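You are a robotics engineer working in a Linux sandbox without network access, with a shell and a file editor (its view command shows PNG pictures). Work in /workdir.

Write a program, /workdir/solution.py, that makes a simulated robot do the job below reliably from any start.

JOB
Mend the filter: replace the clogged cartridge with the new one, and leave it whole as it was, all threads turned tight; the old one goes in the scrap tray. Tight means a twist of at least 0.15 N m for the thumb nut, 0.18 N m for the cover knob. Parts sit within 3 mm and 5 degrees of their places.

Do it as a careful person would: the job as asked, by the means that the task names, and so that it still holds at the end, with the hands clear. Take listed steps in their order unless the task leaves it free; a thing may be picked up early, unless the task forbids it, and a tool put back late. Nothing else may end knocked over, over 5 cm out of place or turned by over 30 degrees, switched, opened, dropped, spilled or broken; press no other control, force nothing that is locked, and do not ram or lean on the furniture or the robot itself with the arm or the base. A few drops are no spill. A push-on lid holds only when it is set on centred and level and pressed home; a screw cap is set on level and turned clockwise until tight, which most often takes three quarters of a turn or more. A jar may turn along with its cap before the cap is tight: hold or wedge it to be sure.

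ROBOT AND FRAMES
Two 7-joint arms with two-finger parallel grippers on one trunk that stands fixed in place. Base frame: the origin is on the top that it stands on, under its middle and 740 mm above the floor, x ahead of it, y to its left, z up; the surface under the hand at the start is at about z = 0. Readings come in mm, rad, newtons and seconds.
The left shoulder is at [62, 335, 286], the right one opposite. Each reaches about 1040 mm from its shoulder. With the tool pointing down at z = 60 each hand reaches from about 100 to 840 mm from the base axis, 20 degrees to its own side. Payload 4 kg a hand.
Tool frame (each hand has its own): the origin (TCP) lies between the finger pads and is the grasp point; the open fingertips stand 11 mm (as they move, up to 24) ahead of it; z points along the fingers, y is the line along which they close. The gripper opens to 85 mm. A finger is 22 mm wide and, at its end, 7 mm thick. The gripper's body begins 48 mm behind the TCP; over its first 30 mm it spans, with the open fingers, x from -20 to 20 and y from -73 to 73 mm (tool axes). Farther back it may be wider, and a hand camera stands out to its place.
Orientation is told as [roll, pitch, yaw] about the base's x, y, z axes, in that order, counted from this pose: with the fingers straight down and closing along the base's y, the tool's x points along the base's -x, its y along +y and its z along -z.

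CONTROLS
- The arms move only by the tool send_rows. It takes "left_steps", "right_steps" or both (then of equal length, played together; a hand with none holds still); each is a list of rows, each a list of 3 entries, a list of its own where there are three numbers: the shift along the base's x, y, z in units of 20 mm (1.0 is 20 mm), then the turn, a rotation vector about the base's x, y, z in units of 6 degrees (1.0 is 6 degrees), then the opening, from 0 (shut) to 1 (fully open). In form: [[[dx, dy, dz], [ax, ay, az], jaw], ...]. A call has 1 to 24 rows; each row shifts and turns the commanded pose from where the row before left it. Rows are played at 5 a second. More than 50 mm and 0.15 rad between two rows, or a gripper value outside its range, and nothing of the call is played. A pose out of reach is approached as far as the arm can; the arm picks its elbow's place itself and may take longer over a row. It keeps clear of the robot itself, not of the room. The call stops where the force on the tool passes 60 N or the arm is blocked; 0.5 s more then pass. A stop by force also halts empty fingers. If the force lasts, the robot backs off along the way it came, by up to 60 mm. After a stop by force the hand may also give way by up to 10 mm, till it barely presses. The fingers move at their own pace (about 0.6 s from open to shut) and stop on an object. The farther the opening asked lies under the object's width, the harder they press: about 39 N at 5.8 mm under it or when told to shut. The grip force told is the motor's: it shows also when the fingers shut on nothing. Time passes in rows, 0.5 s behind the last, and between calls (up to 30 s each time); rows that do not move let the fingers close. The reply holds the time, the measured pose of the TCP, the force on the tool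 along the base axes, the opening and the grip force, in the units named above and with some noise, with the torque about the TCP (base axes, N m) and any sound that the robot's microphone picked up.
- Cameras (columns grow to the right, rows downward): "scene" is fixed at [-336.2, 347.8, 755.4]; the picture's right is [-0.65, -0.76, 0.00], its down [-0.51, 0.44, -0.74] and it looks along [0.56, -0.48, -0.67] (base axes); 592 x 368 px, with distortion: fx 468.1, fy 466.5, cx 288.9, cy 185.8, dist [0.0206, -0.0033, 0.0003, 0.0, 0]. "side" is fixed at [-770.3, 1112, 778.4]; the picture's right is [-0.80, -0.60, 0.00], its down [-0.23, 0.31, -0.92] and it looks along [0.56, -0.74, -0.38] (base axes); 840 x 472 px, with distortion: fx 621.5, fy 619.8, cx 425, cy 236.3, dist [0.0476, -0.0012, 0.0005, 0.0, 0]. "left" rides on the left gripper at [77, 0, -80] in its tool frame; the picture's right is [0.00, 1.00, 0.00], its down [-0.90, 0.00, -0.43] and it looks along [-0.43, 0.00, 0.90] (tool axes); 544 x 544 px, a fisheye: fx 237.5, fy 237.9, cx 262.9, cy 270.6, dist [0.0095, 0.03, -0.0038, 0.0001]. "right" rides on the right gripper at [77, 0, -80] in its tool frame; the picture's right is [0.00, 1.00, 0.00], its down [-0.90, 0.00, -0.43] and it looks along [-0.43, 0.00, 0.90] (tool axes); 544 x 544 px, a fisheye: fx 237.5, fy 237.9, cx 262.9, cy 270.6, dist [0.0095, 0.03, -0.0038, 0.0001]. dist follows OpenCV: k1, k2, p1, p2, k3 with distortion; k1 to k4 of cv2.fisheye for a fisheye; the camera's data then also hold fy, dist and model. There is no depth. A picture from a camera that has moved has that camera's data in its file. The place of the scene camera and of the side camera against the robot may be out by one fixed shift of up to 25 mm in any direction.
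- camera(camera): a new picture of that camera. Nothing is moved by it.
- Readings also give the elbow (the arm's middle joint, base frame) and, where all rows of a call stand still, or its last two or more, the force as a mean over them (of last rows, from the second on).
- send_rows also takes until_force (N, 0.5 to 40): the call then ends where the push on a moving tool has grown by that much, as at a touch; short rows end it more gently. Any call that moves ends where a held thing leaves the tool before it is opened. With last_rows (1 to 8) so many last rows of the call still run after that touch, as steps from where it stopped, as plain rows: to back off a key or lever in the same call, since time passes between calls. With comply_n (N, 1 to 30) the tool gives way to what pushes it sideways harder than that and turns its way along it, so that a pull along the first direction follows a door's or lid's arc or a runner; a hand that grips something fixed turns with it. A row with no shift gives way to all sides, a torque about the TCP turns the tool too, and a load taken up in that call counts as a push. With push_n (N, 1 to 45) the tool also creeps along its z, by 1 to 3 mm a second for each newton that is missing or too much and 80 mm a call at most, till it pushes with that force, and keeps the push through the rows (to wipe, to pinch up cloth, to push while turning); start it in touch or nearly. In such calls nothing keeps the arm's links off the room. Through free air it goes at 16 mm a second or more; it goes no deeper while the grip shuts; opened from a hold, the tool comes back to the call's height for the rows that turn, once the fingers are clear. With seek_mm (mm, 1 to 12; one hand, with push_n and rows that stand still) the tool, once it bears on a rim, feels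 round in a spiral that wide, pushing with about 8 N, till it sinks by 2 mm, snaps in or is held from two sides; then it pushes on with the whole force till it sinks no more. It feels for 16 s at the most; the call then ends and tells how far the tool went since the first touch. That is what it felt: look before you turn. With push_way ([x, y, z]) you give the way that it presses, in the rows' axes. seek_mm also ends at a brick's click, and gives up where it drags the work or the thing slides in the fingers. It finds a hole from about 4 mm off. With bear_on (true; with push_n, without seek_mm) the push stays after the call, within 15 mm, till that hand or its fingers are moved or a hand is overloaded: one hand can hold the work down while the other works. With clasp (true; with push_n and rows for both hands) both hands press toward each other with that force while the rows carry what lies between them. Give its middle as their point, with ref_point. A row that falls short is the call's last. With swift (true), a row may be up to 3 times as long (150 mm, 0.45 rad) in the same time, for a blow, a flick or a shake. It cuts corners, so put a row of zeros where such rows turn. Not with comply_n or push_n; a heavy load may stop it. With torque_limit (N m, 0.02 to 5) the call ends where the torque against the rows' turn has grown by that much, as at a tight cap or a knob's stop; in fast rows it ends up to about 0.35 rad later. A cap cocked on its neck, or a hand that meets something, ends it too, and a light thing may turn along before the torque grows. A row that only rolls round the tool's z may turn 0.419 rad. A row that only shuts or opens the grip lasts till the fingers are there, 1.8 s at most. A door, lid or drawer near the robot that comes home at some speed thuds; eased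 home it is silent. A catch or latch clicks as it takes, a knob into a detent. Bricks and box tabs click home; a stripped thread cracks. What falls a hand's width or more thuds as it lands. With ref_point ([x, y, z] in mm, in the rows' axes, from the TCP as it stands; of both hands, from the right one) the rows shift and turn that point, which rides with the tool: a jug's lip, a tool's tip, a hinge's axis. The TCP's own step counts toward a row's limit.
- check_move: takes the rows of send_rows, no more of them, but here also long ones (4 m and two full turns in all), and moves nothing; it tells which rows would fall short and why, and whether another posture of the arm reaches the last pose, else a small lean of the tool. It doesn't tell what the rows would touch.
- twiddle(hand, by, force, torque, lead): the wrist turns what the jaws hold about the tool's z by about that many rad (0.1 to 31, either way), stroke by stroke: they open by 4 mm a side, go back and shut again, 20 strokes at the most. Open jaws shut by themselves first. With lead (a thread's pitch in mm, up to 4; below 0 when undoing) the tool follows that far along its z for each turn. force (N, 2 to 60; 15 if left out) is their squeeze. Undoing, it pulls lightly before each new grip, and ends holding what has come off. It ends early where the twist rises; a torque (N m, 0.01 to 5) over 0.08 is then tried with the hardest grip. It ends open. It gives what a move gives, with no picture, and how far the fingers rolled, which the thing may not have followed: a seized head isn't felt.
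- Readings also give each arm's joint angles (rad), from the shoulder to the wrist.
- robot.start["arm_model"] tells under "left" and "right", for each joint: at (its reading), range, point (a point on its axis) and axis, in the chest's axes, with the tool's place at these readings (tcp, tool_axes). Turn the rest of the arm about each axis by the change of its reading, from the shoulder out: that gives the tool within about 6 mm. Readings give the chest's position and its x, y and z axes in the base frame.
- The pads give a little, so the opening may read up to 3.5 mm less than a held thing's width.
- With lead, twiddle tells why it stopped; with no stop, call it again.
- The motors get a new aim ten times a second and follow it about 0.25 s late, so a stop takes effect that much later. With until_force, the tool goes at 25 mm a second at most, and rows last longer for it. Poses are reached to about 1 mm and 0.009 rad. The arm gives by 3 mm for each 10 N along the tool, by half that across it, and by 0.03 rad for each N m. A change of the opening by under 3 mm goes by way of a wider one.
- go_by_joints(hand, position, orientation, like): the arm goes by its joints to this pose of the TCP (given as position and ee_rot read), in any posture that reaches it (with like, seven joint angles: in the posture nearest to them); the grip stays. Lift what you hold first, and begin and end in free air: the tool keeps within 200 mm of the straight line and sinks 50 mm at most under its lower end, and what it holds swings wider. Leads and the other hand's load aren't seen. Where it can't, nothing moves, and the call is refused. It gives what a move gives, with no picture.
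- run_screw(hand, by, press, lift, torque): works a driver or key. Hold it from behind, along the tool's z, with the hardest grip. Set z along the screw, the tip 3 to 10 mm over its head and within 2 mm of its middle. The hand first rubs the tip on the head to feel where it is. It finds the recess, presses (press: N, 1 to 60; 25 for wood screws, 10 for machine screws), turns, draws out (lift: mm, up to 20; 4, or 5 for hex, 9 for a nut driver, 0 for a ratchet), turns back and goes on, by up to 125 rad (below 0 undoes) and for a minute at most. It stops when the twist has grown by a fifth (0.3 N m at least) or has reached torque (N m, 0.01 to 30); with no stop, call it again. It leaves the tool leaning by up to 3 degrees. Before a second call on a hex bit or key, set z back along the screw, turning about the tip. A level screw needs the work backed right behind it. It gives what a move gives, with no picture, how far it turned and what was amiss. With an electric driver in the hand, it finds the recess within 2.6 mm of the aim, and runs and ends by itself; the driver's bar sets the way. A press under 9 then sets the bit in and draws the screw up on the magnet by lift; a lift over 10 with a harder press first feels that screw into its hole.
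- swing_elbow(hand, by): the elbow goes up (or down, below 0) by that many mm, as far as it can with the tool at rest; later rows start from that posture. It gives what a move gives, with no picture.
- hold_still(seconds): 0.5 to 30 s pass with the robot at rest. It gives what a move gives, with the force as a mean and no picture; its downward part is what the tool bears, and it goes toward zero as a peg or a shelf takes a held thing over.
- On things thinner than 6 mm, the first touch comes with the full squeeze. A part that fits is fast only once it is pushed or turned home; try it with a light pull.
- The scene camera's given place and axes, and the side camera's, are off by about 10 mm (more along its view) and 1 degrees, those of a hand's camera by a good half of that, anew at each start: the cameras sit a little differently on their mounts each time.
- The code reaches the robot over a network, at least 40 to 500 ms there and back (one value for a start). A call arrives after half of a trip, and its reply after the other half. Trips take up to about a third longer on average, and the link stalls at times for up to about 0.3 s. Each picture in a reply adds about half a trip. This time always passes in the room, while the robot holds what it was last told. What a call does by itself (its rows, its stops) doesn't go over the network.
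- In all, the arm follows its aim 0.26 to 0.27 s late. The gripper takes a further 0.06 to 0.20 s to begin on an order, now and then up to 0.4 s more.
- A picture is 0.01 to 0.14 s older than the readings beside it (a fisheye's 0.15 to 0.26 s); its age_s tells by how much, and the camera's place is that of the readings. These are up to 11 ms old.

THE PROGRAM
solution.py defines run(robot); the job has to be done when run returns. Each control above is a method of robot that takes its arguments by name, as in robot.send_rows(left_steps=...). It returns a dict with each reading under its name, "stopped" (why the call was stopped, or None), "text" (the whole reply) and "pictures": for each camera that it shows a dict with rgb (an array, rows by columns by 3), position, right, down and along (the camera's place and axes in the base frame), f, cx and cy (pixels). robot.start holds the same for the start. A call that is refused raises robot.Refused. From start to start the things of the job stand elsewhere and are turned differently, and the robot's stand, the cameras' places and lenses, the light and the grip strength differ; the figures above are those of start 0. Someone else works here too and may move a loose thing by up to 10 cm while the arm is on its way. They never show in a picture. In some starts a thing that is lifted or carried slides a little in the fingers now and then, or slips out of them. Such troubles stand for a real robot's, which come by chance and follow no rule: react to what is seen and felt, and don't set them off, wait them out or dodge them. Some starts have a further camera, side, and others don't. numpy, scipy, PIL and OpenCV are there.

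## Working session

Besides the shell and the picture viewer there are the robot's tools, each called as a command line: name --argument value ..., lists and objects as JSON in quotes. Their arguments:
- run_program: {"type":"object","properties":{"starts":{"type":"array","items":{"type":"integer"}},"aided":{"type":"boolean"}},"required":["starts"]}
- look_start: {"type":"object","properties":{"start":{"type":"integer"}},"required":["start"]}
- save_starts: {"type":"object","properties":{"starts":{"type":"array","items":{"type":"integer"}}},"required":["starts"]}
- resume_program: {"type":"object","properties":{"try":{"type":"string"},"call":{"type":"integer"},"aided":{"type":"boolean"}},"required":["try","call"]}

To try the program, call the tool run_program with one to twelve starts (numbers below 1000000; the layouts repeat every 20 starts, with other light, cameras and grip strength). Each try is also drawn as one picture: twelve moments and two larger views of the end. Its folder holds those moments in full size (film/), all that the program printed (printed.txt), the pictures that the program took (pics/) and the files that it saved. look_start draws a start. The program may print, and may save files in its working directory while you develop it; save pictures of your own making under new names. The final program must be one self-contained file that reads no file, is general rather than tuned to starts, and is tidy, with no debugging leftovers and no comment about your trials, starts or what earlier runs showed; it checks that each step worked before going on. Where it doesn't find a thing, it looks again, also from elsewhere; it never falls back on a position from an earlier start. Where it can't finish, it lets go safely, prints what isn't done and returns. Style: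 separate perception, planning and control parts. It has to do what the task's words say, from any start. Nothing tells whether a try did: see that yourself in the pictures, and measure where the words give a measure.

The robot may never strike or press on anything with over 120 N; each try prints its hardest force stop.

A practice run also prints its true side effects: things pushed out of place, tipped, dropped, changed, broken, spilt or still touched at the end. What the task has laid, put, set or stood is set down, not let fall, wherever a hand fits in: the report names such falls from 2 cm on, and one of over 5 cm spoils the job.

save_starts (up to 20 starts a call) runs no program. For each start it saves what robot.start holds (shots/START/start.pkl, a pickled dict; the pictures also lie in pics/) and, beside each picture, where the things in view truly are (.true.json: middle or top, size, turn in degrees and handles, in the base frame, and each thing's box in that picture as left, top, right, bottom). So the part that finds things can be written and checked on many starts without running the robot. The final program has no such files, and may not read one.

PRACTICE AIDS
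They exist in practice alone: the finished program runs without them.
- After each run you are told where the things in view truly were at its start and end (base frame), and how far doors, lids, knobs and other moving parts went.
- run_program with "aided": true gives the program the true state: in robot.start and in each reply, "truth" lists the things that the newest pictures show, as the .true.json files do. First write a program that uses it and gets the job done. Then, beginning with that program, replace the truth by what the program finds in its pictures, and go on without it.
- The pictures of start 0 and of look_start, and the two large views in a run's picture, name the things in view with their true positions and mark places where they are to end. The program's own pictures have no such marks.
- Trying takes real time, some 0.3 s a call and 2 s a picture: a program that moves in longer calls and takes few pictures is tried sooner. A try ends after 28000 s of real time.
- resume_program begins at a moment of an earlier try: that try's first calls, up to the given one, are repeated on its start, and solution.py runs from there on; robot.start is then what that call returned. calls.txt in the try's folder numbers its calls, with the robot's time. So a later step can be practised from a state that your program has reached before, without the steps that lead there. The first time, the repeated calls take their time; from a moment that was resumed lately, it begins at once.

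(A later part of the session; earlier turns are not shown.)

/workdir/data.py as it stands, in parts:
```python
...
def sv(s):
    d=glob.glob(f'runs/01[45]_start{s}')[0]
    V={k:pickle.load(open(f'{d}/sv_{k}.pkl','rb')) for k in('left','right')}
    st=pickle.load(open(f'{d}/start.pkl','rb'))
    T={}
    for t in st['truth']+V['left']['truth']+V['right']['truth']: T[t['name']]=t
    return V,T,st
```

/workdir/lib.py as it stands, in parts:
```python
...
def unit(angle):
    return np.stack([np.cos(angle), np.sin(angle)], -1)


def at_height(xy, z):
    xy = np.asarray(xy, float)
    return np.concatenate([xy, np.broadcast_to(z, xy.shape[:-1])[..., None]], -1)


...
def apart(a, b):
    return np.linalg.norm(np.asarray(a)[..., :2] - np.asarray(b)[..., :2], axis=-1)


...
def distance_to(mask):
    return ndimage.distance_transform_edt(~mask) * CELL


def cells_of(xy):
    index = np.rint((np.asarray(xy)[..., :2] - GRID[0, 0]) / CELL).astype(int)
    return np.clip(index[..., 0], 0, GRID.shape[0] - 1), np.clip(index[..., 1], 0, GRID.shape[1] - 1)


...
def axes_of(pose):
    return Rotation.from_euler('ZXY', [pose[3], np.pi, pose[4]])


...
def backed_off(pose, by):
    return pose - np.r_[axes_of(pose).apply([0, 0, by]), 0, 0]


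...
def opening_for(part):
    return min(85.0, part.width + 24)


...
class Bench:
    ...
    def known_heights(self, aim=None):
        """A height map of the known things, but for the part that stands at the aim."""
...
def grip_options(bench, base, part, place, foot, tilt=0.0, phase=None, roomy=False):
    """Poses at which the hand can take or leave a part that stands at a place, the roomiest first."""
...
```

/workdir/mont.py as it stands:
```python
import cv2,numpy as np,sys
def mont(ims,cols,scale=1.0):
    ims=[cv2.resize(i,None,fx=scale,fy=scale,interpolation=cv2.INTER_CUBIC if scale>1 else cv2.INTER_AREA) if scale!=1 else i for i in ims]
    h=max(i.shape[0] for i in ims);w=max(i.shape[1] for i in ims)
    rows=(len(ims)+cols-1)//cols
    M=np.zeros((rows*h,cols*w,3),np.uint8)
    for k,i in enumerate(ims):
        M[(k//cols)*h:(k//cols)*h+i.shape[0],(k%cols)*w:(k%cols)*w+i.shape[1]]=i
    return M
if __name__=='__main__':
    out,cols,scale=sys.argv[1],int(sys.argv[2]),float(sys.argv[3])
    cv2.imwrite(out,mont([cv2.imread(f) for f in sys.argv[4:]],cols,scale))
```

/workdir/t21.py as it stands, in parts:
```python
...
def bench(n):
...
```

run_program --starts '[80,81,82,83,84,85,86,87,88,89,90,91]' --aided false

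```text
start 80: the program ran to its end; ended at 1087 s after 525 calls; force stops 0; side effects: none; picture: runs/027_start80/film.png
truly, at the start (base frame, mm): new cartridge middle [152.0, -201.0, 16.0], turned -1.0 degrees; filter cover middle [190.0, -70.0, 67.0], turned -90.0 degrees; thumb nut middle [190.0, -70.0, 80.0], turned -90.0 degrees; cover knob middle [190.0, -70.0, 108.0], turned -90.0 degrees; clogged cartridge middle [190.0, -70.0, 58.0], turned -90.0 degrees; vac scrap top [134.0, 161.0, 4.0], turned -69.0 degrees; filter leaflet middle [554.0, -140.0, 133.0], turned -83.0 degrees
truly, at the end (base frame, mm): new cartridge middle [189.0, -70.0, 58.0], turned 5.0 degrees; filter cover middle [189.0, -70.0, 66.0], turned -90.0 degrees; thumb nut middle [190.0, -70.0, 80.0], turned 125.0 degrees; cover knob middle [190.0, -70.0, 108.0], turned 156.0 degrees; clogged cartridge middle [134.0, 160.0, 20.0], turned 48.0 degrees; vac scrap top [134.0, 161.0, 4.0], turned -69.0 degrees
returned at t=1087 calls=525 pics=43 cpu=44; 140:the cover knob was lost

start 81: the program ran to its end; ended at 898 s after 468 calls; force stops 0; side effects: none; picture: runs/027_start81/film.png
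truly, at the start (base frame, mm): new cartridge middle [252.0, 336.0, 16.0], turned -116.0 degrees; filter cover middle [297.0, 240.0, 67.0], turned -135.0 degrees; thumb nut middle [297.0, 240.0, 80.0], turned -135.0 degrees; cover knob middle [297.0, 240.0, 108.0], turned -135.0 degrees; clogged cartridge middle [297.0, 240.0, 58.0], turned -135.0 degrees; vac scrap top [373.0, 387.0, 4.0], turned -107.0 degrees; filter leaflet middle [407.0, 31.0, 133.0], turned -126.0 degrees; scrap tray middle [373.0, 387.0, 18.0], turned -107.0 degrees
truly, at the end (base frame, mm): new cartridge middle [296.0, 240.0, 58.0], turned 180.0 degrees; filter cover middle [297.0, 240.0, 67.0], turned -140.0 degrees; thumb nut middle [297.0, 240.0, 80.0], turned -141.0 degrees; cover knob middle [297.0, 240.0, 108.0], turned 63.0 degrees; clogged cartridge middle [373.0, 387.0, 20.0], turned -133.0 degrees; vac scrap top [373.0, 387.0, 4.0], turned -107.0 degrees
returned at t=898 calls=468 pics=36 cpu=26

start 82: the program ran to its end; ended at 935 s after 492 calls; force stops 0; side effects: none; picture: runs/027_start82/film.png
truly, at the start (base frame, mm): new cartridge middle [323.0, 60.0, 16.0], turned -177.0 degrees; filter cover middle [240.0, 130.0, 67.0], turned -90.0 degrees; thumb nut middle [240.0, 130.0, 80.0], turned -90.0 degrees; cover knob middle [240.0, 130.0, 108.0], turned -90.0 degrees; clogged cartridge middle [240.0, 130.0, 58.0], turned -90.0 degrees; vac scrap top [287.0, 388.0, 4.0], turned -104.0 degrees; scrap tray middle [287.0, 388.0, 18.0], turned -104.0 degrees; filter leaflet middle [608.0, 141.0, 133.0], turned -102.0 degrees; thread sealant tin middle [655.0, 590.0, 38.0], turned -76.0 degrees
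truly, at the end (base frame, mm): new cartridge middle [240.0, 131.0, 58.0], turned -108.0 degrees; filter cover middle [240.0, 129.0, 67.0], turned -91.0 degrees; thumb nut middle [240.0, 130.0, 80.0], turned 128.0 degrees; cover knob middle [240.0, 130.0, 108.0], turned 128.0 degrees; clogged cartridge middle [289.0, 388.0, 20.0], turned 61.0 degrees; vac scrap top [287.0, 388.0, 4.0], turned -104.0 degrees
returned at t=935 calls=492 pics=39 cpu=27

start 83: the program ran to its end; ended at 941 s after 472 calls; force stops 0; side effects: none; picture: runs/027_start83/film.png
truly, at the start (base frame, mm): new cartridge middle [127.0, -183.0, 16.0], turned -140.0 degrees; filter cover middle [240.0, -220.0, 67.0], turned -90.0 degrees; thumb nut middle [240.0, -220.0, 80.0], turned -90.0 degrees; cover knob middle [240.0, -220.0, 108.0], turned -90.0 degrees; clogged cartridge middle [240.0, -220.0, 58.0], turned -90.0 degrees; vac scrap top [137.0, -2.0, 4.0], turned -100.0 degrees; filter leaflet middle [597.0, -278.0, 133.0], turned -78.0 degrees
truly, at the end (base frame, mm): new cartridge middle [239.0, -221.0, 58.0], turned -159.0 degrees; filter cover middle [239.0, -220.0, 67.0], turned -6.0 degrees; thumb nut middle [240.0, -220.0, 80.0], turned 139.0 degrees; cover knob middle [240.0, -220.0, 108.0], turned 104.0 degrees; clogged cartridge middle [137.0, -2.0, 20.0], turned -66.0 degrees; vac scrap top [137.0, -2.0, 4.0], turned -100.0 degrees
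returned at t=941 calls=472 pics=38 cpu=27

start 84: the program ran to its end; ended at 897 s after 464 calls; force stops 0; side effects: none; picture: runs/027_start84/film.png
truly, at the start (base frame, mm): new cartridge middle [124.0, 190.0, 16.0], turned 108.0 degrees; filter cover middle [297.0, 240.0, 67.0], turned -135.0 degrees; thumb nut middle [297.0, 240.0, 80.0], turned -135.0 degrees; cover knob middle [297.0, 240.0, 108.0], turned -135.0 degrees; clogged cartridge middle [297.0, 240.0, 58.0], turned -135.0 degrees; vac scrap top [391.0, 473.0, 4.0], turned -127.0 degrees; filter leaflet middle [539.0, 102.0, 133.0], turned -155.0 degrees; scrap tray middle [391.0, 473.0, 18.0], turned -127.0 degrees
truly, at the end (base frame, mm): new cartridge middle [297.0, 240.0, 58.0], turned 120.0 degrees; filter cover middle [297.0, 240.0, 67.0], turned -135.0 degrees; thumb nut middle [297.0, 240.0, 80.0], turned -142.0 degrees; cover knob middle [297.0, 240.0, 108.0], turned 67.0 degrees; clogged cartridge middle [391.0, 471.0, 20.0], turned -148.0 degrees; vac scrap top [391.0, 473.0, 4.0], turned -127.0 degrees
returned at t=897 calls=464 pics=36 cpu=26

start 85: the program ran to its end; ended at 836 s after 462 calls; force stops 0; side effects: none; picture: runs/027_start85/film.png
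truly, at the start (base frame, mm): new cartridge middle [81.0, -201.0, 16.0], turned 129.0 degrees; filter cover middle [190.0, -70.0, 67.0], turned -90.0 degrees; thumb nut middle [190.0, -70.0, 80.0], turned -90.0 degrees; cover knob middle [190.0, -70.0, 108.0], turned -90.0 degrees; clogged cartridge middle [190.0, -70.0, 58.0], turned -90.0 degrees; vac scrap top [261.0, 150.0, 4.0], turned -55.0 degrees; filter leaflet middle [551.0, -196.0, 133.0], turned -101.0 degrees; scrap tray middle [261.0, 150.0, 18.0], turned -55.0 degrees; thread sealant tin middle [605.0, 390.0, 38.0], turned -76.0 degrees
truly, at the end (base frame, mm): new cartridge middle [189.0, -71.0, 58.0], turned 88.0 degrees; filter cover middle [189.0, -70.0, 67.0], turned -90.0 degrees; thumb nut middle [190.0, -70.0, 80.0], turned 141.0 degrees; cover knob middle [190.0, -70.0, 108.0], turned 107.0 degrees; clogged cartridge middle [260.0, 150.0, 20.0], turned -179.0 degrees; vac scrap top [261.0, 150.0, 4.0], turned -55.0 degrees; scrap tray middle [261.0, 150.0, 18.0], turned -55.0 degrees
returned at t=836 calls=462 pics=36 cpu=25

start 86: the program ran to its end; ended at 914 s after 473 calls; force stops 0; side effects: none; picture: runs/027_start86/film.png
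truly, at the start (base frame, mm): new cartridge middle [77.0, 215.0, 16.0], turned -95.0 degrees; filter cover middle [297.0, 240.0, 67.0], turned -135.0 degrees; thumb nut middle [297.0, 240.0, 80.0], turned -135.0 degrees; cover knob middle [297.0, 240.0, 108.0], turned -135.0 degrees; clogged cartridge middle [297.0, 240.0, 58.0], turned -135.0 degrees; vac scrap top [509.0, 373.0, 4.0], turned -158.0 degrees; filter leaflet middle [367.0, 36.0, 133.0], turned -130.0 degrees; scrap tray middle [509.0, 373.0, 18.0], turned -158.0 degrees
truly, at the end (base frame, mm): new cartridge middle [297.0, 241.0, 58.0], turned 4.0 degrees; filter cover middle [297.0, 241.0, 67.0], turned -140.0 degrees; thumb nut middle [297.0, 240.0, 80.0], turned -144.0 degrees; cover knob middle [297.0, 240.0, 108.0], turned 68.0 degrees; clogged cartridge middle [509.0, 373.0, 20.0], turned 105.0 degrees; vac scrap top [509.0, 373.0, 4.0], turned -158.0 degrees
returned at t=914 calls=473 pics=36 cpu=28

start 87: the program ran to its end; ended at 1018 s after 501 calls; force stops 0; side effects: none; picture: runs/027_start87/film.png
truly, at the start (base frame, mm): new cartridge middle [-4.0, 267.0, 16.0], turned 165.0 degrees; filter cover middle [226.0, 170.0, 67.0], turned -135.0 degrees; thumb nut middle [226.0, 170.0, 80.0], turned -135.0 degrees; cover knob middle [226.0, 170.0, 108.0], turned -135.0 degrees; clogged cartridge middle [226.0, 170.0, 58.0], turned -135.0 degrees; vac scrap top [362.0, 274.0, 4.0], turned -105.0 degrees; filter leaflet middle [435.0, -104.0, 133.0], turned -145.0 degrees; scrap tray middle [362.0, 274.0, 18.0], turned -105.0 degrees
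truly, at the end (base frame, mm): new cartridge middle [226.0, 169.0, 58.0], turned 48.0 degrees; filter cover middle [226.0, 169.0, 66.0], turned -135.0 degrees; thumb nut middle [226.0, 170.0, 80.0], turned 96.0 degrees; cover knob middle [226.0, 170.0, 108.0], turned 58.0 degrees; clogged cartridge middle [361.0, 274.0, 20.0], turned 160.0 degrees; vac scrap top [362.0, 274.0, 4.0], turned -105.0 degrees; filter leaflet middle [435.0, -104.0, 133.0], turned -145.0 degrees
returned at t=1018 calls=501 pics=39 cpu=27

start 88: the program ran to its end; ended at 969 s after 531 calls; force stops 0; side effects: none; picture: runs/027_start88/film.png
truly, at the start (base frame, mm): new cartridge middle [32.0, -86.0, 16.0], turned 107.0 degrees; filter cover middle [190.0, 30.0, 67.0], turned -90.0 degrees; thumb nut middle [190.0, 30.0, 80.0], turned -90.0 degrees; cover knob middle [190.0, 30.0, 108.0], turned -90.0 degrees; clogged cartridge middle [190.0, 30.0, 58.0], turned -90.0 degrees; vac scrap top [251.0, 268.0, 4.0], turned -95.0 degrees; filter leaflet middle [545.0, -45.0, 133.0], turned -108.0 degrees; thread sealant tin middle [605.0, 490.0, 38.0], turned -76.0 degrees; scrap tray middle [251.0, 268.0, 18.0], turned -95.0 degrees
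truly, at the end (base frame, mm): new cartridge middle [189.0, 30.0, 58.0], turned 144.0 degrees; filter cover middle [189.0, 30.0, 66.0], turned -90.0 degrees; thumb nut middle [190.0, 30.0, 80.0], turned 128.0 degrees; cover knob middle [190.0, 30.0, 108.0], turned -178.0 degrees; clogged cartridge middle [251.0, 269.0, 20.0], turned -146.0 degrees; vac scrap top [251.0, 268.0, 4.0], turned -95.0 degrees
returned at t=969 calls=531 pics=45 cpu=32; 417:the cover knob was lost

start 89: the program ran to its end; ended at 952 s after 487 calls; force stops 0; side effects: none; picture: runs/027_start89/film.png
truly, at the start (base frame, mm): new cartridge middle [131.0, -133.0, 16.0], turned -48.0 degrees; filter cover middle [140.0, 130.0, 67.0], turned -90.0 degrees; thumb nut middle [140.0, 130.0, 80.0], turned -90.0 degrees; cover knob middle [140.0, 130.0, 108.0], turned -90.0 degrees; clogged cartridge middle [140.0, 130.0, 58.0], turned -90.0 degrees; vac scrap top [210.0, 371.0, 4.0], turned -94.0 degrees; filter leaflet middle [462.0, 24.0, 133.0], turned -75.0 degrees; thread sealant tin middle [555.0, 590.0, 38.0], turned -76.0 degrees
truly, at the end (base frame, mm): new cartridge middle [140.0, 129.0, 58.0], turned -67.0 degrees; filter cover middle [140.0, 130.0, 67.0], turned -90.0 degrees; thumb nut middle [140.0, 130.0, 80.0], turned 139.0 degrees; cover knob middle [140.0, 130.0, 108.0], turned 139.0 degrees; clogged cartridge middle [211.0, 370.0, 20.0], turned -148.0 degrees; vac scrap top [210.0, 371.0, 4.0], turned -94.0 degrees
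returned at t=952 calls=487 pics=39 cpu=28

start 90: the program ran to its end; ended at 950 s after 483 calls; force stops 0; side effects: none; picture: runs/027_start90/film.png
truly, at the start (base frame, mm): new cartridge middle [299.0, 73.0, 16.0], turned 175.0 degrees; filter cover middle [190.0, 80.0, 67.0], turned -90.0 degrees; thumb nut middle [190.0, 80.0, 80.0], turned -90.0 degrees; cover knob middle [190.0, 80.0, 108.0], turned -90.0 degrees; clogged cartridge middle [190.0, 80.0, 58.0], turned -90.0 degrees; vac scrap top [192.0, 317.0, 4.0], turned -74.0 degrees; filter leaflet middle [506.0, 145.0, 133.0], turned -70.0 degrees; thread sealant tin middle [605.0, 540.0, 38.0], turned -76.0 degrees; scrap tray middle [192.0, 317.0, 18.0], turned -74.0 degrees
truly, at the end (base frame, mm): new cartridge middle [190.0, 79.0, 58.0], turned -173.0 degrees; filter cover middle [190.0, 79.0, 67.0], turned -90.0 degrees; thumb nut middle [190.0, 80.0, 80.0], turned 131.0 degrees; cover knob middle [190.0, 80.0, 108.0], turned 131.0 degrees; clogged cartridge middle [192.0, 317.0, 20.0], turned -142.0 degrees; vac scrap top [192.0, 317.0, 4.0], turned -74.0 degrees
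returned at t=950 calls=483 pics=36 cpu=25

start 91: the program ran to its end; ended at 850 s after 450 calls; force stops 0; side effects: none; picture: runs/027_start91/film.png
truly, at the start (base frame, mm): new cartridge middle [222.0, 115.0, 16.0], turned -136.0 degrees; filter cover middle [297.0, 240.0, 67.0], turned -135.0 degrees; thumb nut middle [297.0, 240.0, 80.0], turned -135.0 degrees; cover knob middle [297.0, 240.0, 108.0], turned -135.0 degrees; clogged cartridge middle [297.0, 240.0, 58.0], turned -135.0 degrees; vac scrap top [444.0, 461.0, 4.0], turned -114.0 degrees; filter leaflet middle [459.0, -34.0, 133.0], turned -124.0 degrees; scrap tray middle [444.0, 461.0, 18.0], turned -114.0 degrees
truly, at the end (base frame, mm): new cartridge middle [297.0, 240.0, 58.0], turned -168.0 degrees; filter cover middle [296.0, 241.0, 67.0], turned -136.0 degrees; thumb nut middle [297.0, 240.0, 80.0], turned -143.0 degrees; cover knob middle [358.0, 199.0, 11.0], turned -29.0 degrees; clogged cartridge middle [444.0, 459.0, 20.0], turned -124.0 degrees; vac scrap top [444.0, 461.0, 4.0], turned -114.0 degrees
Stopped, since the cover knob is out of reach. Not done: put on the cover knob.
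returned at t=850 calls=450 pics=44 cpu=37; 403:the cover knob is out of reach; 409:the cover knob is out of reach; 415:the cover knob is out of reach; 421:the cover knob is out of reach; 427:the cover knob is out of reach; 433:the cover knob is out of reach
```

```bash
cd /workdir; python3 lv.py 027_start91 375 412 | cut -c1-220; grep -n "fit cover knob foot 0" runs/027_start91/log.txt | head -20
```

```text
# slide_on cover 36
378 t746 R feel<bears_over 24 uf=4 p 296.5,240.7,92.4 y-1.965 F 0.9,0.3,0.5 Tz 0.03 w 52.3 STOP24 force on
# feel_foot cover
382 t754 R feel<feel_foot 16 uf=4.0 p 297.0,241.3,120.9 y-1.965 F -0.2,0.3,0.8 Tz 0.04 w 20.1 STOP16 force on
# feel_foot -> 35.900000000000006
# fetch KNOB right
# pick right KNOB 0.0
fit KNOB foot 0.0 at 307.9,112.6 d -0.1,0.6 ph 60 e 0.84 c 1.00
fit KNOB foot 0.0 at 308.0,111.8 d 0.1,-0.8 e 0.81 c 1.00
fit KNOB foot 0.0 at 319.3,98.8 d 11.3,-13.8 ph 19 e 0.04 c 0.00 UNSURE
fit KNOB foot 0.0 at 358.4,198.8 d 2.4,6.8 ph 60 e 0.86 c 1.00
fit KNOB foot 0.0 at 358.4,198.8 d -0.0,0.0 ph 60 e 0.86 c 1.00
# pick -> False
# pick left KNOB 0.0
# pick -> False
# pick left KNOB -0.35
# pick -> False
# pick right KNOB -0.35
# pick -> False
# pick left KNOB -0.7
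# pick -> False
# pick right KNOB -0.7
# pick -> False
# pick left KNOB 0.35
# pick -> False
# pick right KNOB 0.35
fit KNOB foot 0.0 at 357.2,199.5 d -1.2,0.7 e 0.86 c 1.00
# pick -> False
# fetch -> False
# !!! TROUBLE the KNOB is out of reach
# recover the KNOB is out of reach
# fetch KNOB right
# pick right KNOB 0.0
# pick -> False
# pick left KNOB 0.0
# pick -> False
# pick left KNOB -0.35
# pick -> False
# pick right KNOB -0.35
# pick -> False
# pick left KNOB -0.7
# pick -> False
# pick right KNOB -0.7
# pick -> False
# pick left KNOB 0.35
# pick -> False
# pick right KNOB 0.35
fit KNOB foot 0.0 at 357.3,199.3 d 0.1,-0.2 ph 1 e 0.86 c 1.00
# pick -> False
# fetch -> False
# !!! TROUBLE the KNOB is out of reach
# recover the KNOB is out of reach
# fetch KNOB right
# pick right KNOB 0.0
# pick -> False
# pick left KNOB 0.0
# pick -> False
# pick left KNOB -0.35
# pick -> False
# pick right KNOB -0.35
# pick -> False
# pick left KNOB -0.7
# pick -> False
# pick right KNOB -0.7
# pick -> False
# pick left KNOB 0.35
# pick -> False
# pick right KNOB 0.35
168:   fit cover knob foot 0.0 at 308.0,112.1 guess-off 0.0,0.1 ph 0 e 0.80 c 1.00  
444:   fit cover knob foot 0.0 at 307.9,112.6 guess-off -0.1,0.6 ph 60 e 0.84 c 1.00  
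447:   fit cover knob foot 0.0 at 308.0,111.8 guess-off 0.1,-0.8 ph 0 e 0.81 c 1.00  
456:   fit cover knob foot 0.0 at 319.3,98.8 guess-off 11.3,-13.8 ph 19 e 0.04 c 0.00 UNSURE 
457:   fit cover knob foot 0.0 at 358.4,198.8 guess-off 2.4,6.8 ph 60 e 0.86 c 1.00  
458:   fit cover knob foot 0.0 at 358.4,198.8 guess-off -0.0,0.0 ph 60 e 0.86 c 1.00  
476:   fit cover knob foot 0.0 at 357.2,199.5 guess-off -1.2,0.7 ph 0 e 0.86 c 1.00  
502:   fit cover knob foot 0.0 at 357.3,199.3 guess-off 0.1,-0.2 ph 1 e 0.86 c 1.00  
528:   fit cover knob foot 0.0 at 357.0,199.1 guess-off -0.3,-0.2 ph 60 e 0.84 c 1.00  
554:   fit cover knob foot 0.0 at 357.1,199.4 guess-off 0.0,0.3 ph 0 e 0.85 c 1.00  
580:   fit cover knob foot 0.0 at 357.3,199.4 guess-off 0.3,-0.0 ph 0 e 0.85 c 1.00  
606:   fit cover knob foot 0.0 at 357.3,199.3 guess-off -0.1,-0.0 ph 0 e 0.84 c 1.00  
632:   fit cover knob foot 0.0 at 357.2,199.3 guess-off -0.1,-0.0 ph 0 e 0.84 c 1.00  
658:   fit cover knob foot 0.0 at 357.4,199.2 guess-off 0.2,-0.1 ph 0 e 0.85 c 1.00  
```

```bash
cd /workdir && cat vv.py && ls runs/027_start91/*.pkl | tr '\n' ' ' | sed 's/runs\/027_start91\///g'
```

```text
"""helpers to load dev pictures"""
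import pickle,glob,numpy as np,cv2
from lib import *
from mont import mont
FRONT=GRID[(GRID[...,0]>60)&(GRID[...,0]<400)&(abs(GRID[...,1])<350)][::7]
TN={KNOB:'cover knob',COVER:'filter cover',NUT:'thumb nut',OLD:'clogged cartridge',NEW:'new cartridge'}
def pics(run): return sorted(int(f[-7:-4]) for f in glob.glob(f'/workdir/runs/{run}/p[0-9][0-9][0-9].pkl'))
def pic(run,n): return pickle.load(open(f'/workdir/runs/{run}/p{n:03d}.pkl','rb'))
def view(run,n,mount=None):
    P=pic(run,n);l=Lens();l.mount=np.array(P['mount'] if mount is None else mount);return View(P,l,FRONT)
def true(P,part): return next((t for t in P['truth'] or [] if t['name']==TN[part]),None)
def crop(v,p3,half=60,scale=3,im=None):
    u=v.pixels(np.array(p3,float));im=v.picture['rgb'][...,::-1] if im is None else im
    M=np.array([[scale,0,scale*(half-u[0])],[0,scale,scale*(half-u[1])]],float)
    return cv2.warpAffine(np.ascontiguousarray(im),M,(2*half*scale,2*half*scale),flags=cv2.INTER_CUBIC)
if __name__=='__main__':
    import sys
    ims=[]
    for n in sys.argv[2:]:
        im=pic(sys.argv[1],int(n))['rgb'][...,::-1].copy();cv2.putText(im,n,(4,20),0,0.7,(0,255,255),2);ims.append(im)
    cv2.imwrite('/workdir/v/a.png',mont(ims,min(3,len(ims))))
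p006.pkl p008.pkl p014.pkl p017.pkl p021.pkl p026.pkl p031.pkl p035.pkl p038.pkl p044.pkl p047.pkl p051.pkl p056.pkl p061.pkl p065.pkl p068.pkl p072.pkl p145.pkl p148.pkl p159.pkl p163.pkl p230.pkl p236.pkl p241.pkl p249.pkl p254.pkl p260.pkl p263.pkl p281.pkl p285.pkl p361.pkl p365.pkl p368.pkl p387.pkl p390.pkl p399.pkl p403.pkl p409.pkl p415.pkl p421.pkl p427.pkl p433.pkl p439.pkl p445.pkl 
```

```bash
cd /workdir && python3 vv.py 027_start91 6 8 387 390 399 403; grep -n -A32 "^  387 " runs/027_start91/log.txt | cut -c1-330 | head -60
```

```text
443:  387 PIC right 
444-   fit cover knob foot 0.0 at 307.9,112.6 guess-off -0.1,0.6 ph 60 e 0.84 c 1.00  
445-  389 t761 R move<go 4 p 307.3,113.3,96.3 r 0.000,-0.004,-2.100 F 0.2,0.3,0.2 Tz -0.01 w 53.0 q 0.7,0.8,-0.6,1.6,0.5,1.0,-0.4,290,-140,587  
446-  390 PIC right 
447-   fit cover knob foot 0.0 at 308.0,111.8 guess-off 0.1,-0.8 ph 0 e 0.81 c 1.00  
448-  391 t763 R move<close_on 1 p 305.6,111.8,70.4 r 0.000,-0.005,-2.089 F 0.5,0.0,-0.4 Tz -0.01 w 53.0 q 0.7,0.8,-0.6,1.6,0.5,0.9,-0.4,295,-132,575  
449-  392 t766 R feel<close_on 13 until_force=4.0 p 309.0,112.8,25.9 r 0.000,-0.003,-2.091 F 0.4,-0.8,-0.2 Tz 0.04 w 53.0 q 0.7,0.9,-0.5,1.6,0.6,0.8,-0.5,302,-110,552  
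450-  393 t767 R true_up<close_on 2 p 307.6,112.0,27.8 r 0.000,-0.003,-2.091 F 0.3,-0.2,-0.1 Tz 0.0 w 53.0 q 0.7,0.9,-0.5,1.6,0.6,0.8,-0.5,300,-114,555  
451-  394 t768 R set_jaws<grip 1 p 307.6,112.2,28.0 r 0.000,-0.003,-2.083 F 0.1,0.1,-0.0 Tz 0.03 w 0.0 q 0.7,0.9,-0.5,1.6,0.6,0.8,-0.5,300,-114,555  
452-  395 t770 R set_jaws<release 1 p 307.6,112.2,28.0 r 0.000,-0.003,-2.083 F 0.1,0.0,0.1 Tz -0.04 w 53.7 q 0.7,0.9,-0.5,1.6,0.6,0.8,-0.5,300,-114,555  
453-  396 t771 R move<close_on 2 p 307.5,112.5,98.5 r 0.001,0.000,-2.082 F 0.2,-0.4,-0.2 Tz 0.03 w 53.7 q 0.7,0.8,-0.6,1.6,0.5,1.0,-0.4,288,-144,587  
454-  398 t773 R move<go 4 p 305.6,112.6,140.6 r 0.000,-0.001,-2.082 F 0.1,0.2,1.0 Tz 0.01 w 53.7 q 0.7,0.7,-0.6,1.5,0.5,1.1,-0.4,275,-158,604  
455-  399 PIC right 
456-   fit cover knob foot 0.0 at 319.3,98.8 guess-off 11.3,-13.8 ph 19 e 0.04 c 0.00 UNSURE 
457-   fit cover knob foot 0.0 at 358.4,198.8 guess-off 2.4,6.8 ph 60 e 0.86 c 1.00  
458-   fit cover knob foot 0.0 at 358.4,198.8 guess-off -0.0,0.0 ph 60 e 0.86 c 1.00  
459-# pick -> False
460-# pick left cover knob 0.0 
461-# pick -> False
462-# pick left cover knob -0.35 
463-# pick -> False
464-# pick right cover knob -0.35 
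465-# pick -> False
466-# pick left cover knob -0.7 
467-# pick -> False
468-# pick right cover knob -0.7 
469-# pick -> False
470-# pick left cover knob 0.35 
471-# pick -> False
472-# pick right cover knob 0.35 
473-  401 t776 R move<go 3 p 358.0,195.9,154.0 r -0.002,-0.002,-2.082 F 0.3,-0.2,-0.7 Tz 0.02 w 53.7 q 0.8,0.9,-0.6,1.1,0.5,1.3,-0.3,295,-96,550  
474-  402 t778 R move<go 3 p 357.0,196.8,141.8 r 0.000,0.000,-2.082 F -0.2,0.0,-0.2 Tz 0.01 w 53.7 q 0.8,0.9,-0.6,1.1,0.5,1.3,-0.3,296,-96,546  
475-  403 PIC right 
```

View /workdir/v/a.png

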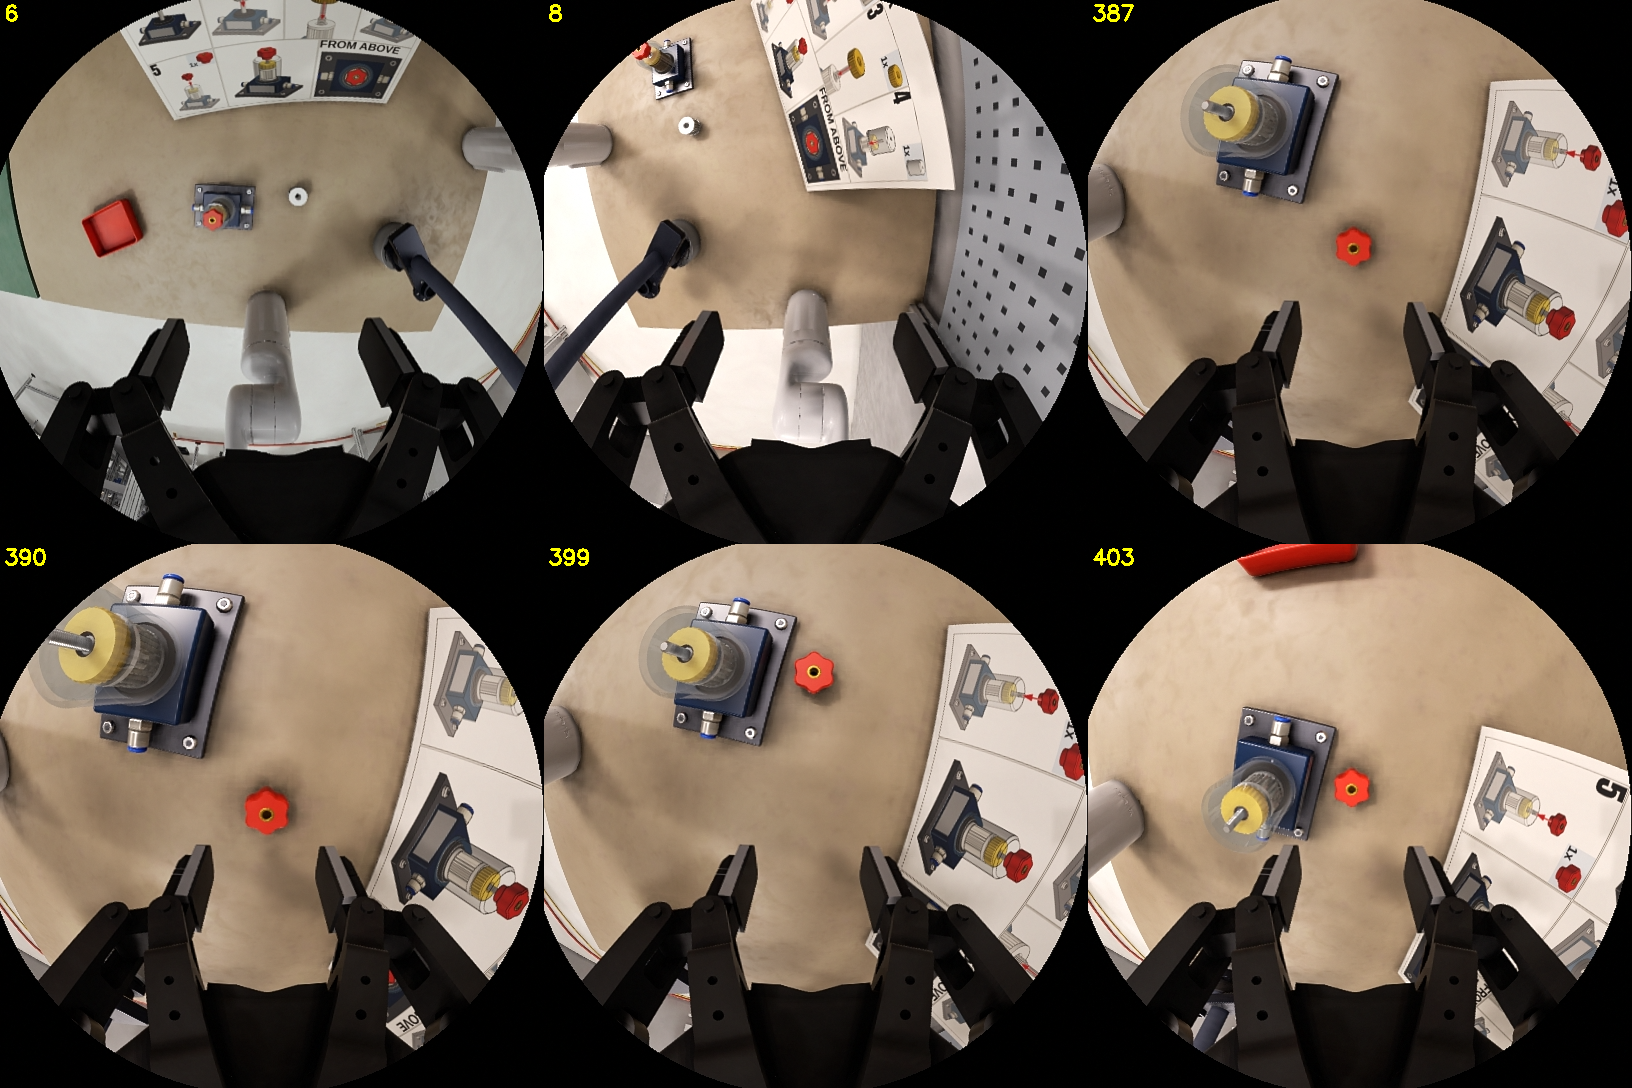

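```bash
cd /workdir && cat data.py && python3 - <<'E'
from data import sv
V,T,st=sv(31)
for k,v in T.items(): print(k,{a:b for a,b in v.items() if a not in('name','box')})
E
cat st2.py | head -30
```

```text
import pickle,glob,numpy as np,cv2
def sv(s):
    d=glob.glob(f'runs/01[45]_start{s}')[0]
    V={k:pickle.load(open(f'{d}/sv_{k}.pkl','rb')) for k in('left','right')}
    st=pickle.load(open(f'{d}/start.pkl','rb'))
    T={}
    for t in st['truth']+V['left']['truth']+V['right']['truth']: T[t['name']]=t
    return V,T,st
new cartridge {'centre': [222.0, 115.0, 16.0], 'size': [34.0, 34.0, 32.0], 'yaw': -136.0, 'tilt': 0, 'foot_top_z': [0.0, 32.0]}
filter cover {'centre': [297.0, 240.0, 67.0], 'size': [52.0, 52.0, 61.0], 'yaw': -135.0, 'tilt': 0, 'foot_top_z': [36.0, 97.0]}
thumb nut {'centre': [297.0, 240.0, 80.0], 'size': [32.0, 32.0, 12.0], 'yaw': -135.0, 'tilt': 0, 'foot_top_z': [74.0, 86.0]}
cover knob {'centre': [297.0, 240.0, 108.0], 'size': [29.0, 34.0, 22.0], 'yaw': -135.0, 'tilt': 0, 'foot_top_z': [97.0, 119.0]}
clogged cartridge {'centre': [297.0, 240.0, 58.0], 'size': [34.0, 34.0, 32.0], 'yaw': -135.0, 'tilt': 0, 'foot_top_z': [42.0, 74.0]}
vac scrap {'top': [444.0, 461.0, 4.0], 'size': [124.0, 94.0], 'yaw': -114.0}
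filter leaflet {'centre': [459.0, -34.0, 133.0], 'size': [420.0, 193.0, 265.0], 'yaw': -124.0, 'tilt': 0, 'foot_top_z': [0.0, 265.0]}
scrap tray {'centre': [444.0, 461.0, 18.0], 'size': [130.0, 100.0, 35.0], 'yaw': -114.0, 'tilt': 0, 'foot_top_z': [0.0, 35.0]}
"""moves of loose things and slides in the hand, from dev logs"""
import re,glob,numpy as np,sys
H={'K':22,'C':61,'N':12,'O':32,'W':32,'T':0}
for f in sorted(glob.glob('runs/%s*/log.txt'%sys.argv[1])):
    pos={};last={};out=[];grip={};lastn={}
    for l in open(f):
        m=re.match(r'  (\d+) t(\d+) ([LR]) (\S+) (\d*).*? p ([-\d.,]+) r ([-\d.,]+).* w ([\d.]+)',l)
        if m:
            s=m.group(3);p=np.array(eval(m.group(6)));pos[s]=p
            if m.group(4)=='set_jaws<grip':
                k=min(last,key=lambda k:np.linalg.norm(last[k][:2]-p[:2])+abs(last[k][2]+H[k]/2+6-p[2])+(k=='T')*99);grip[s]=(k,p-last[k]);last[k]=last[k]*np.nan
            if m.group(4)=='set_jaws<release' and s in grip: last[grip[s][0]]=p-grip[s][1];lastn[grip[s][0]]=int(m.group(1));del grip[s]
            continue
        m=re.match(r'  (\d+) PIC (\w+) (.*)',l)
        if m:
            n=int(m.group(1))
            for t in m.group(3).split():
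                k=t[0];c=np.array(eval(t[1:].split('/')[0]),float);tilt=re.search(r'/t(\d+)',t)
                g=[s for s in grip if grip[s][0]==k]
                if tilt and int(tilt.group(1))>3:out.append('%d:%s TILT%s'%(n,k,tilt.group(1)))
                if g:
                    d=pos[g[0]]-c-grip[g[0]][1]
                    if np.linalg.norm(d)>3.5:out.append('%d:%s slid %s'%(n,k,np.round(d)))
                else:
                    if k in last and np.linalg.norm((last[k]-c)[:2])>8:out.append('%d..%d:%s MOVED %.0f (hand %.0f off)'%(lastn[k],n,k,np.linalg.norm((last[k]-c)[:2]),np.linalg.norm(pos[m.group(2)[0].upper()]-last[k])))
                    last[k]=c;lastn[k]=n
            last={k:v for k,v in last.items() if not np.isnan(v[0])}
    print(f[5:16],'; '.join(out)[:600])
```

```bash
cd /workdir && cat > t22.py <<'E'
"""displaced parts: is there a grip, with the right stack and a random phase; true clearance of the chosen one"""
import sys,os,pickle,numpy as np,cv2,mock,lib as S,collections
from multiprocessing import Pool
from mont import mont
from t21 import bench
def local(p,c,yaw):
    a=np.radians(yaw);return (p[...,:2]-np.array(c[:2]))@np.array([[np.cos(a),-np.sin(a)],[np.sin(a),np.cos(a)]])
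def box(q,half,z,top):
    d=np.maximum(np.abs(q)-half,0);return np.sqrt((d**2).sum(-1)+np.maximum(z-top,0)**2)
def cyl(p,c,r,top): return np.hypot(np.maximum(S.apart(p,c)-r,0),np.maximum(p[...,2]-top,0))
def true_gap(M,b,p,part):
    T=M.T;f=T['filter cover'];q=local(p,f['centre'],f['yaw']);z=p[...,2];c=np.array(f['centre'][:2])
    out={'block':box(q,[35,35],z,36),'plate':box(q,[60,42],z,9),'port':box(q,[61,9],z,29),'stud':cyl(p,c,5,109)}
    for o in b.stack: out[o.name]=cyl(p,c,o.radius+1,o.seat+o.height)
    for o,x in b.loose.items():
        if o is not part:out[o.name]=cyl(p,x,o.radius+1,o.height)
    t=T['vac scrap'];out['tray']=box(local(p,t['top'],t['yaw']),[65,50],z,35)
    L=T.get('filter leaflet')
    if L:
        q=local(p,L['centre'],L['yaw']);s=np.sign(local(c,L['centre'],L['yaw'])[1]);d=q[...,1]*s+96.5
        out['leaflet']=np.hypot(np.maximum(np.abs(q[...,0])-210,0),np.maximum((z*193+d*265-193*265)/328,0))
    for x in [*b.bases]:out['base%d'%x[1]]=cyl(p,x,46,330)
    out['post']=cyl(p,S.POST,55,160)
    return out
def dense(pose,opening):
    h=opening/2;P=[]
    for xs,ys,zs in [((-11,0,11),(h,h+8),(24,12,0)),((-12,0,12),(h+20,),(-10,)),((-20,0,20),np.linspace(0,h+30,6),(-35,-50)),((70,78,86,94,102),(0,9,18),(-75,-95,-115)),((-60,-50,-40),(0,12,25),(-75,-100,-120)),((50,68,85),(0,22,45),(-135,-170))]:
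        P+=[(x,s*y,z) for x in xs for y in ys for z in zs for s in(-1,1)]
    P=np.concatenate([P,*(S.at_height((38 if z>-130 else 46)*S.unit(np.arange(24)*np.pi/12),z) for z in range(-85,-331,-35))])
    return pose[:3]+S.axes_of(pose).apply(P)
def one(n):
    M,c,b=bench(n);rng=np.random.default_rng(n);res=[]
    im=np.zeros(b.bare.shape+(3,),np.uint8);im[b.strange]=(90,90,160);im[b.bare]=(200,200,200);im[b.known_heights()>0]=(0,160,0)
    b.stack={}
    for part in (S.NEW,S.NUT,S.COVER,S.KNOB):
        k=0;home=b.loose[part]
        for _ in range(300):
            p=home+rng.uniform(50,100)*S.unit(rng.uniform(0,7))
            if min(true_gap(M,b,np.r_[p,2],part).values())<part.radius+1.5+GAPM or S.distance_to(b.bare)[S.cells_of(p)]>25:continue
            b.loose[part]=p;k+=1;ph=rng.uniform(0,2)
            ways=[(c.worker,0.0,ph)]+[(h,t,None if FREE else ph) for t in S.TILTS for h in c.hands]
            kind,gap='none',None
            for i,(h,t,f) in enumerate(ways):
                pose=next(S.grip_options(b,h.base,part,p,0,t,f),None)
                if pose is not None:
                    kind='direct' if i==0 else 'relay'
                    g=true_gap(M,b,np.concatenate([dense(S.backed_off(pose,d),S.opening_for(part)) for d in(0,15,30,50,70)]),part)
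                    gap=min((round(float(v.min()),1),a) for a,v in g.items());break
            i,j=S.cells_of(p);im[i-1:i+1,j-1:j+1]={'direct':(255,0,0),'relay':(0,200,255),'none':(0,0,255)}[kind]
            res.append((n,part.name[-4:],kind,gap,np.round(p),round(float(S.apart(p,b.stud)))))
            if k>=N:break
        del b.loose[part];b.stack[part]=part.seat
    im=np.ascontiguousarray(im[170:10:-1,::-1][:,60:320]);im=cv2.resize(im,None,fx=1.5,fy=1.5,interpolation=0);cv2.putText(im,str(n),(4,16),0,.6,(0,255,255),2)
    return res,im
GAPM=float(os.environ.get('G',4));FREE=int(os.environ.get('FREE',1));N=int(os.environ.get('N',20))
if __name__=='__main__':
    with Pool(2,maxtasksperchild=1) as P:R=P.map(one,range(20,40),1)
    A=sum((r[0] for r in R),[]);pickle.dump(A,open('v/t22.pkl','wb'))
    print(len(A),collections.Counter(a[2] for a in A),collections.Counter(a[1] for a in A if a[2]=='none'))
    print('none',[(a[0],a[1],a[5]) for a in A if a[2]=='none'])
    print('tight',sorted((a[3],a[0],a[1]) for a in A if a[3] and a[3][0]<4)[:40])
    cv2.imwrite('v/a.png',mont([r[1] for r in R],4))
E
time FREE=0 OMP_NUM_THREADS=1 python3 t22.py
```

```text
1600 Counter({'direct': 1324, 'relay': 248, 'none': 28}) Counter({'knob': 15, ' nut': 9, 'idge': 4})
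none [(20, 'knob', 78), (20, 'knob', 72), (22, 'knob', 67), (26, 'idge', 252), (26, ' nut', 183), (27, ' nut', 227), (28, 'knob', 82), (28, 'knob', 67), (29, 'knob', 99), (29, 'knob', 94), (29, 'knob', 109), (31, 'knob', 68), (31, 'knob', 162), (31, 'knob', 158), (32, ' nut', 91), (32, 'knob', 71), (33, 'idge', 77), (33, 'idge', 66), (34, ' nut', 86), (36, 'knob', 81), (37, 'idge', 275), (37, ' nut', 219), (37, 'knob', 83), (38, ' nut', 189), (39, ' nut', 178), (39, ' nut', 173), (39, ' nut', 300), (39, 'knob', 80)]
tight [((0.0, 'plate'), 23, ' nut'), ((0.2, 'base330'), 27, 'idge'), ((0.5, 'post'), 32, ' nut'), ((0.7, 'plate'), 23, ' nut'), ((0.9, 'cover'), 37, 'idge'), ((1.1, 'base-330'), 38, ' nut'), ((1.8, 'base330'), 34, 'over'), ((2.2, 'post'), 33, ' nut'), ((2.4, 'base330'), 26, ' nut'), ((2.4, 'base330'), 28, ' nut'), ((2.6, 'base-329'), 25, 'idge'), ((2.9, 'base-330'), 38, 'idge'), ((3.0, 'base330'), 26, ' nut'), ((3.0, 'post'), 22, 'knob'), ((3.0, 'post'), 35, 'idge'), ((3.1, 'base-329'), 23, 'idge'), ((3.1, 'port'), 21, 'knob'), ((3.1, 'post'), 26, 'over'), ((3.2, 'base330'), 34, 'over'), ((3.2, 'tray'), 25, 'knob'), ((3.3, 'cover'), 37, ' nut'), ((3.4, 'base-330'), 38, 'idge'), ((3.5, 'plate'), 39, 'idge'), ((3.7, 'base330'), 33, 'idge'), ((3.7, 'plate'), 36, ' nut'), ((3.7, 'post'), 32, ' nut'), ((3.8, 'cover'), 24, ' nut'), ((3.8, 'post'), 32, ' nut'), ((3.8, 'post'), 38, ' nut'), ((3.9, 'post'), 30, 'knob'), ((3.9, 'post'), 36, 'over'), ((3.9, 'tray'), 34, ' nut')]
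real	1m54.043s
user	3m32.470s
sys	0m1.943s
```

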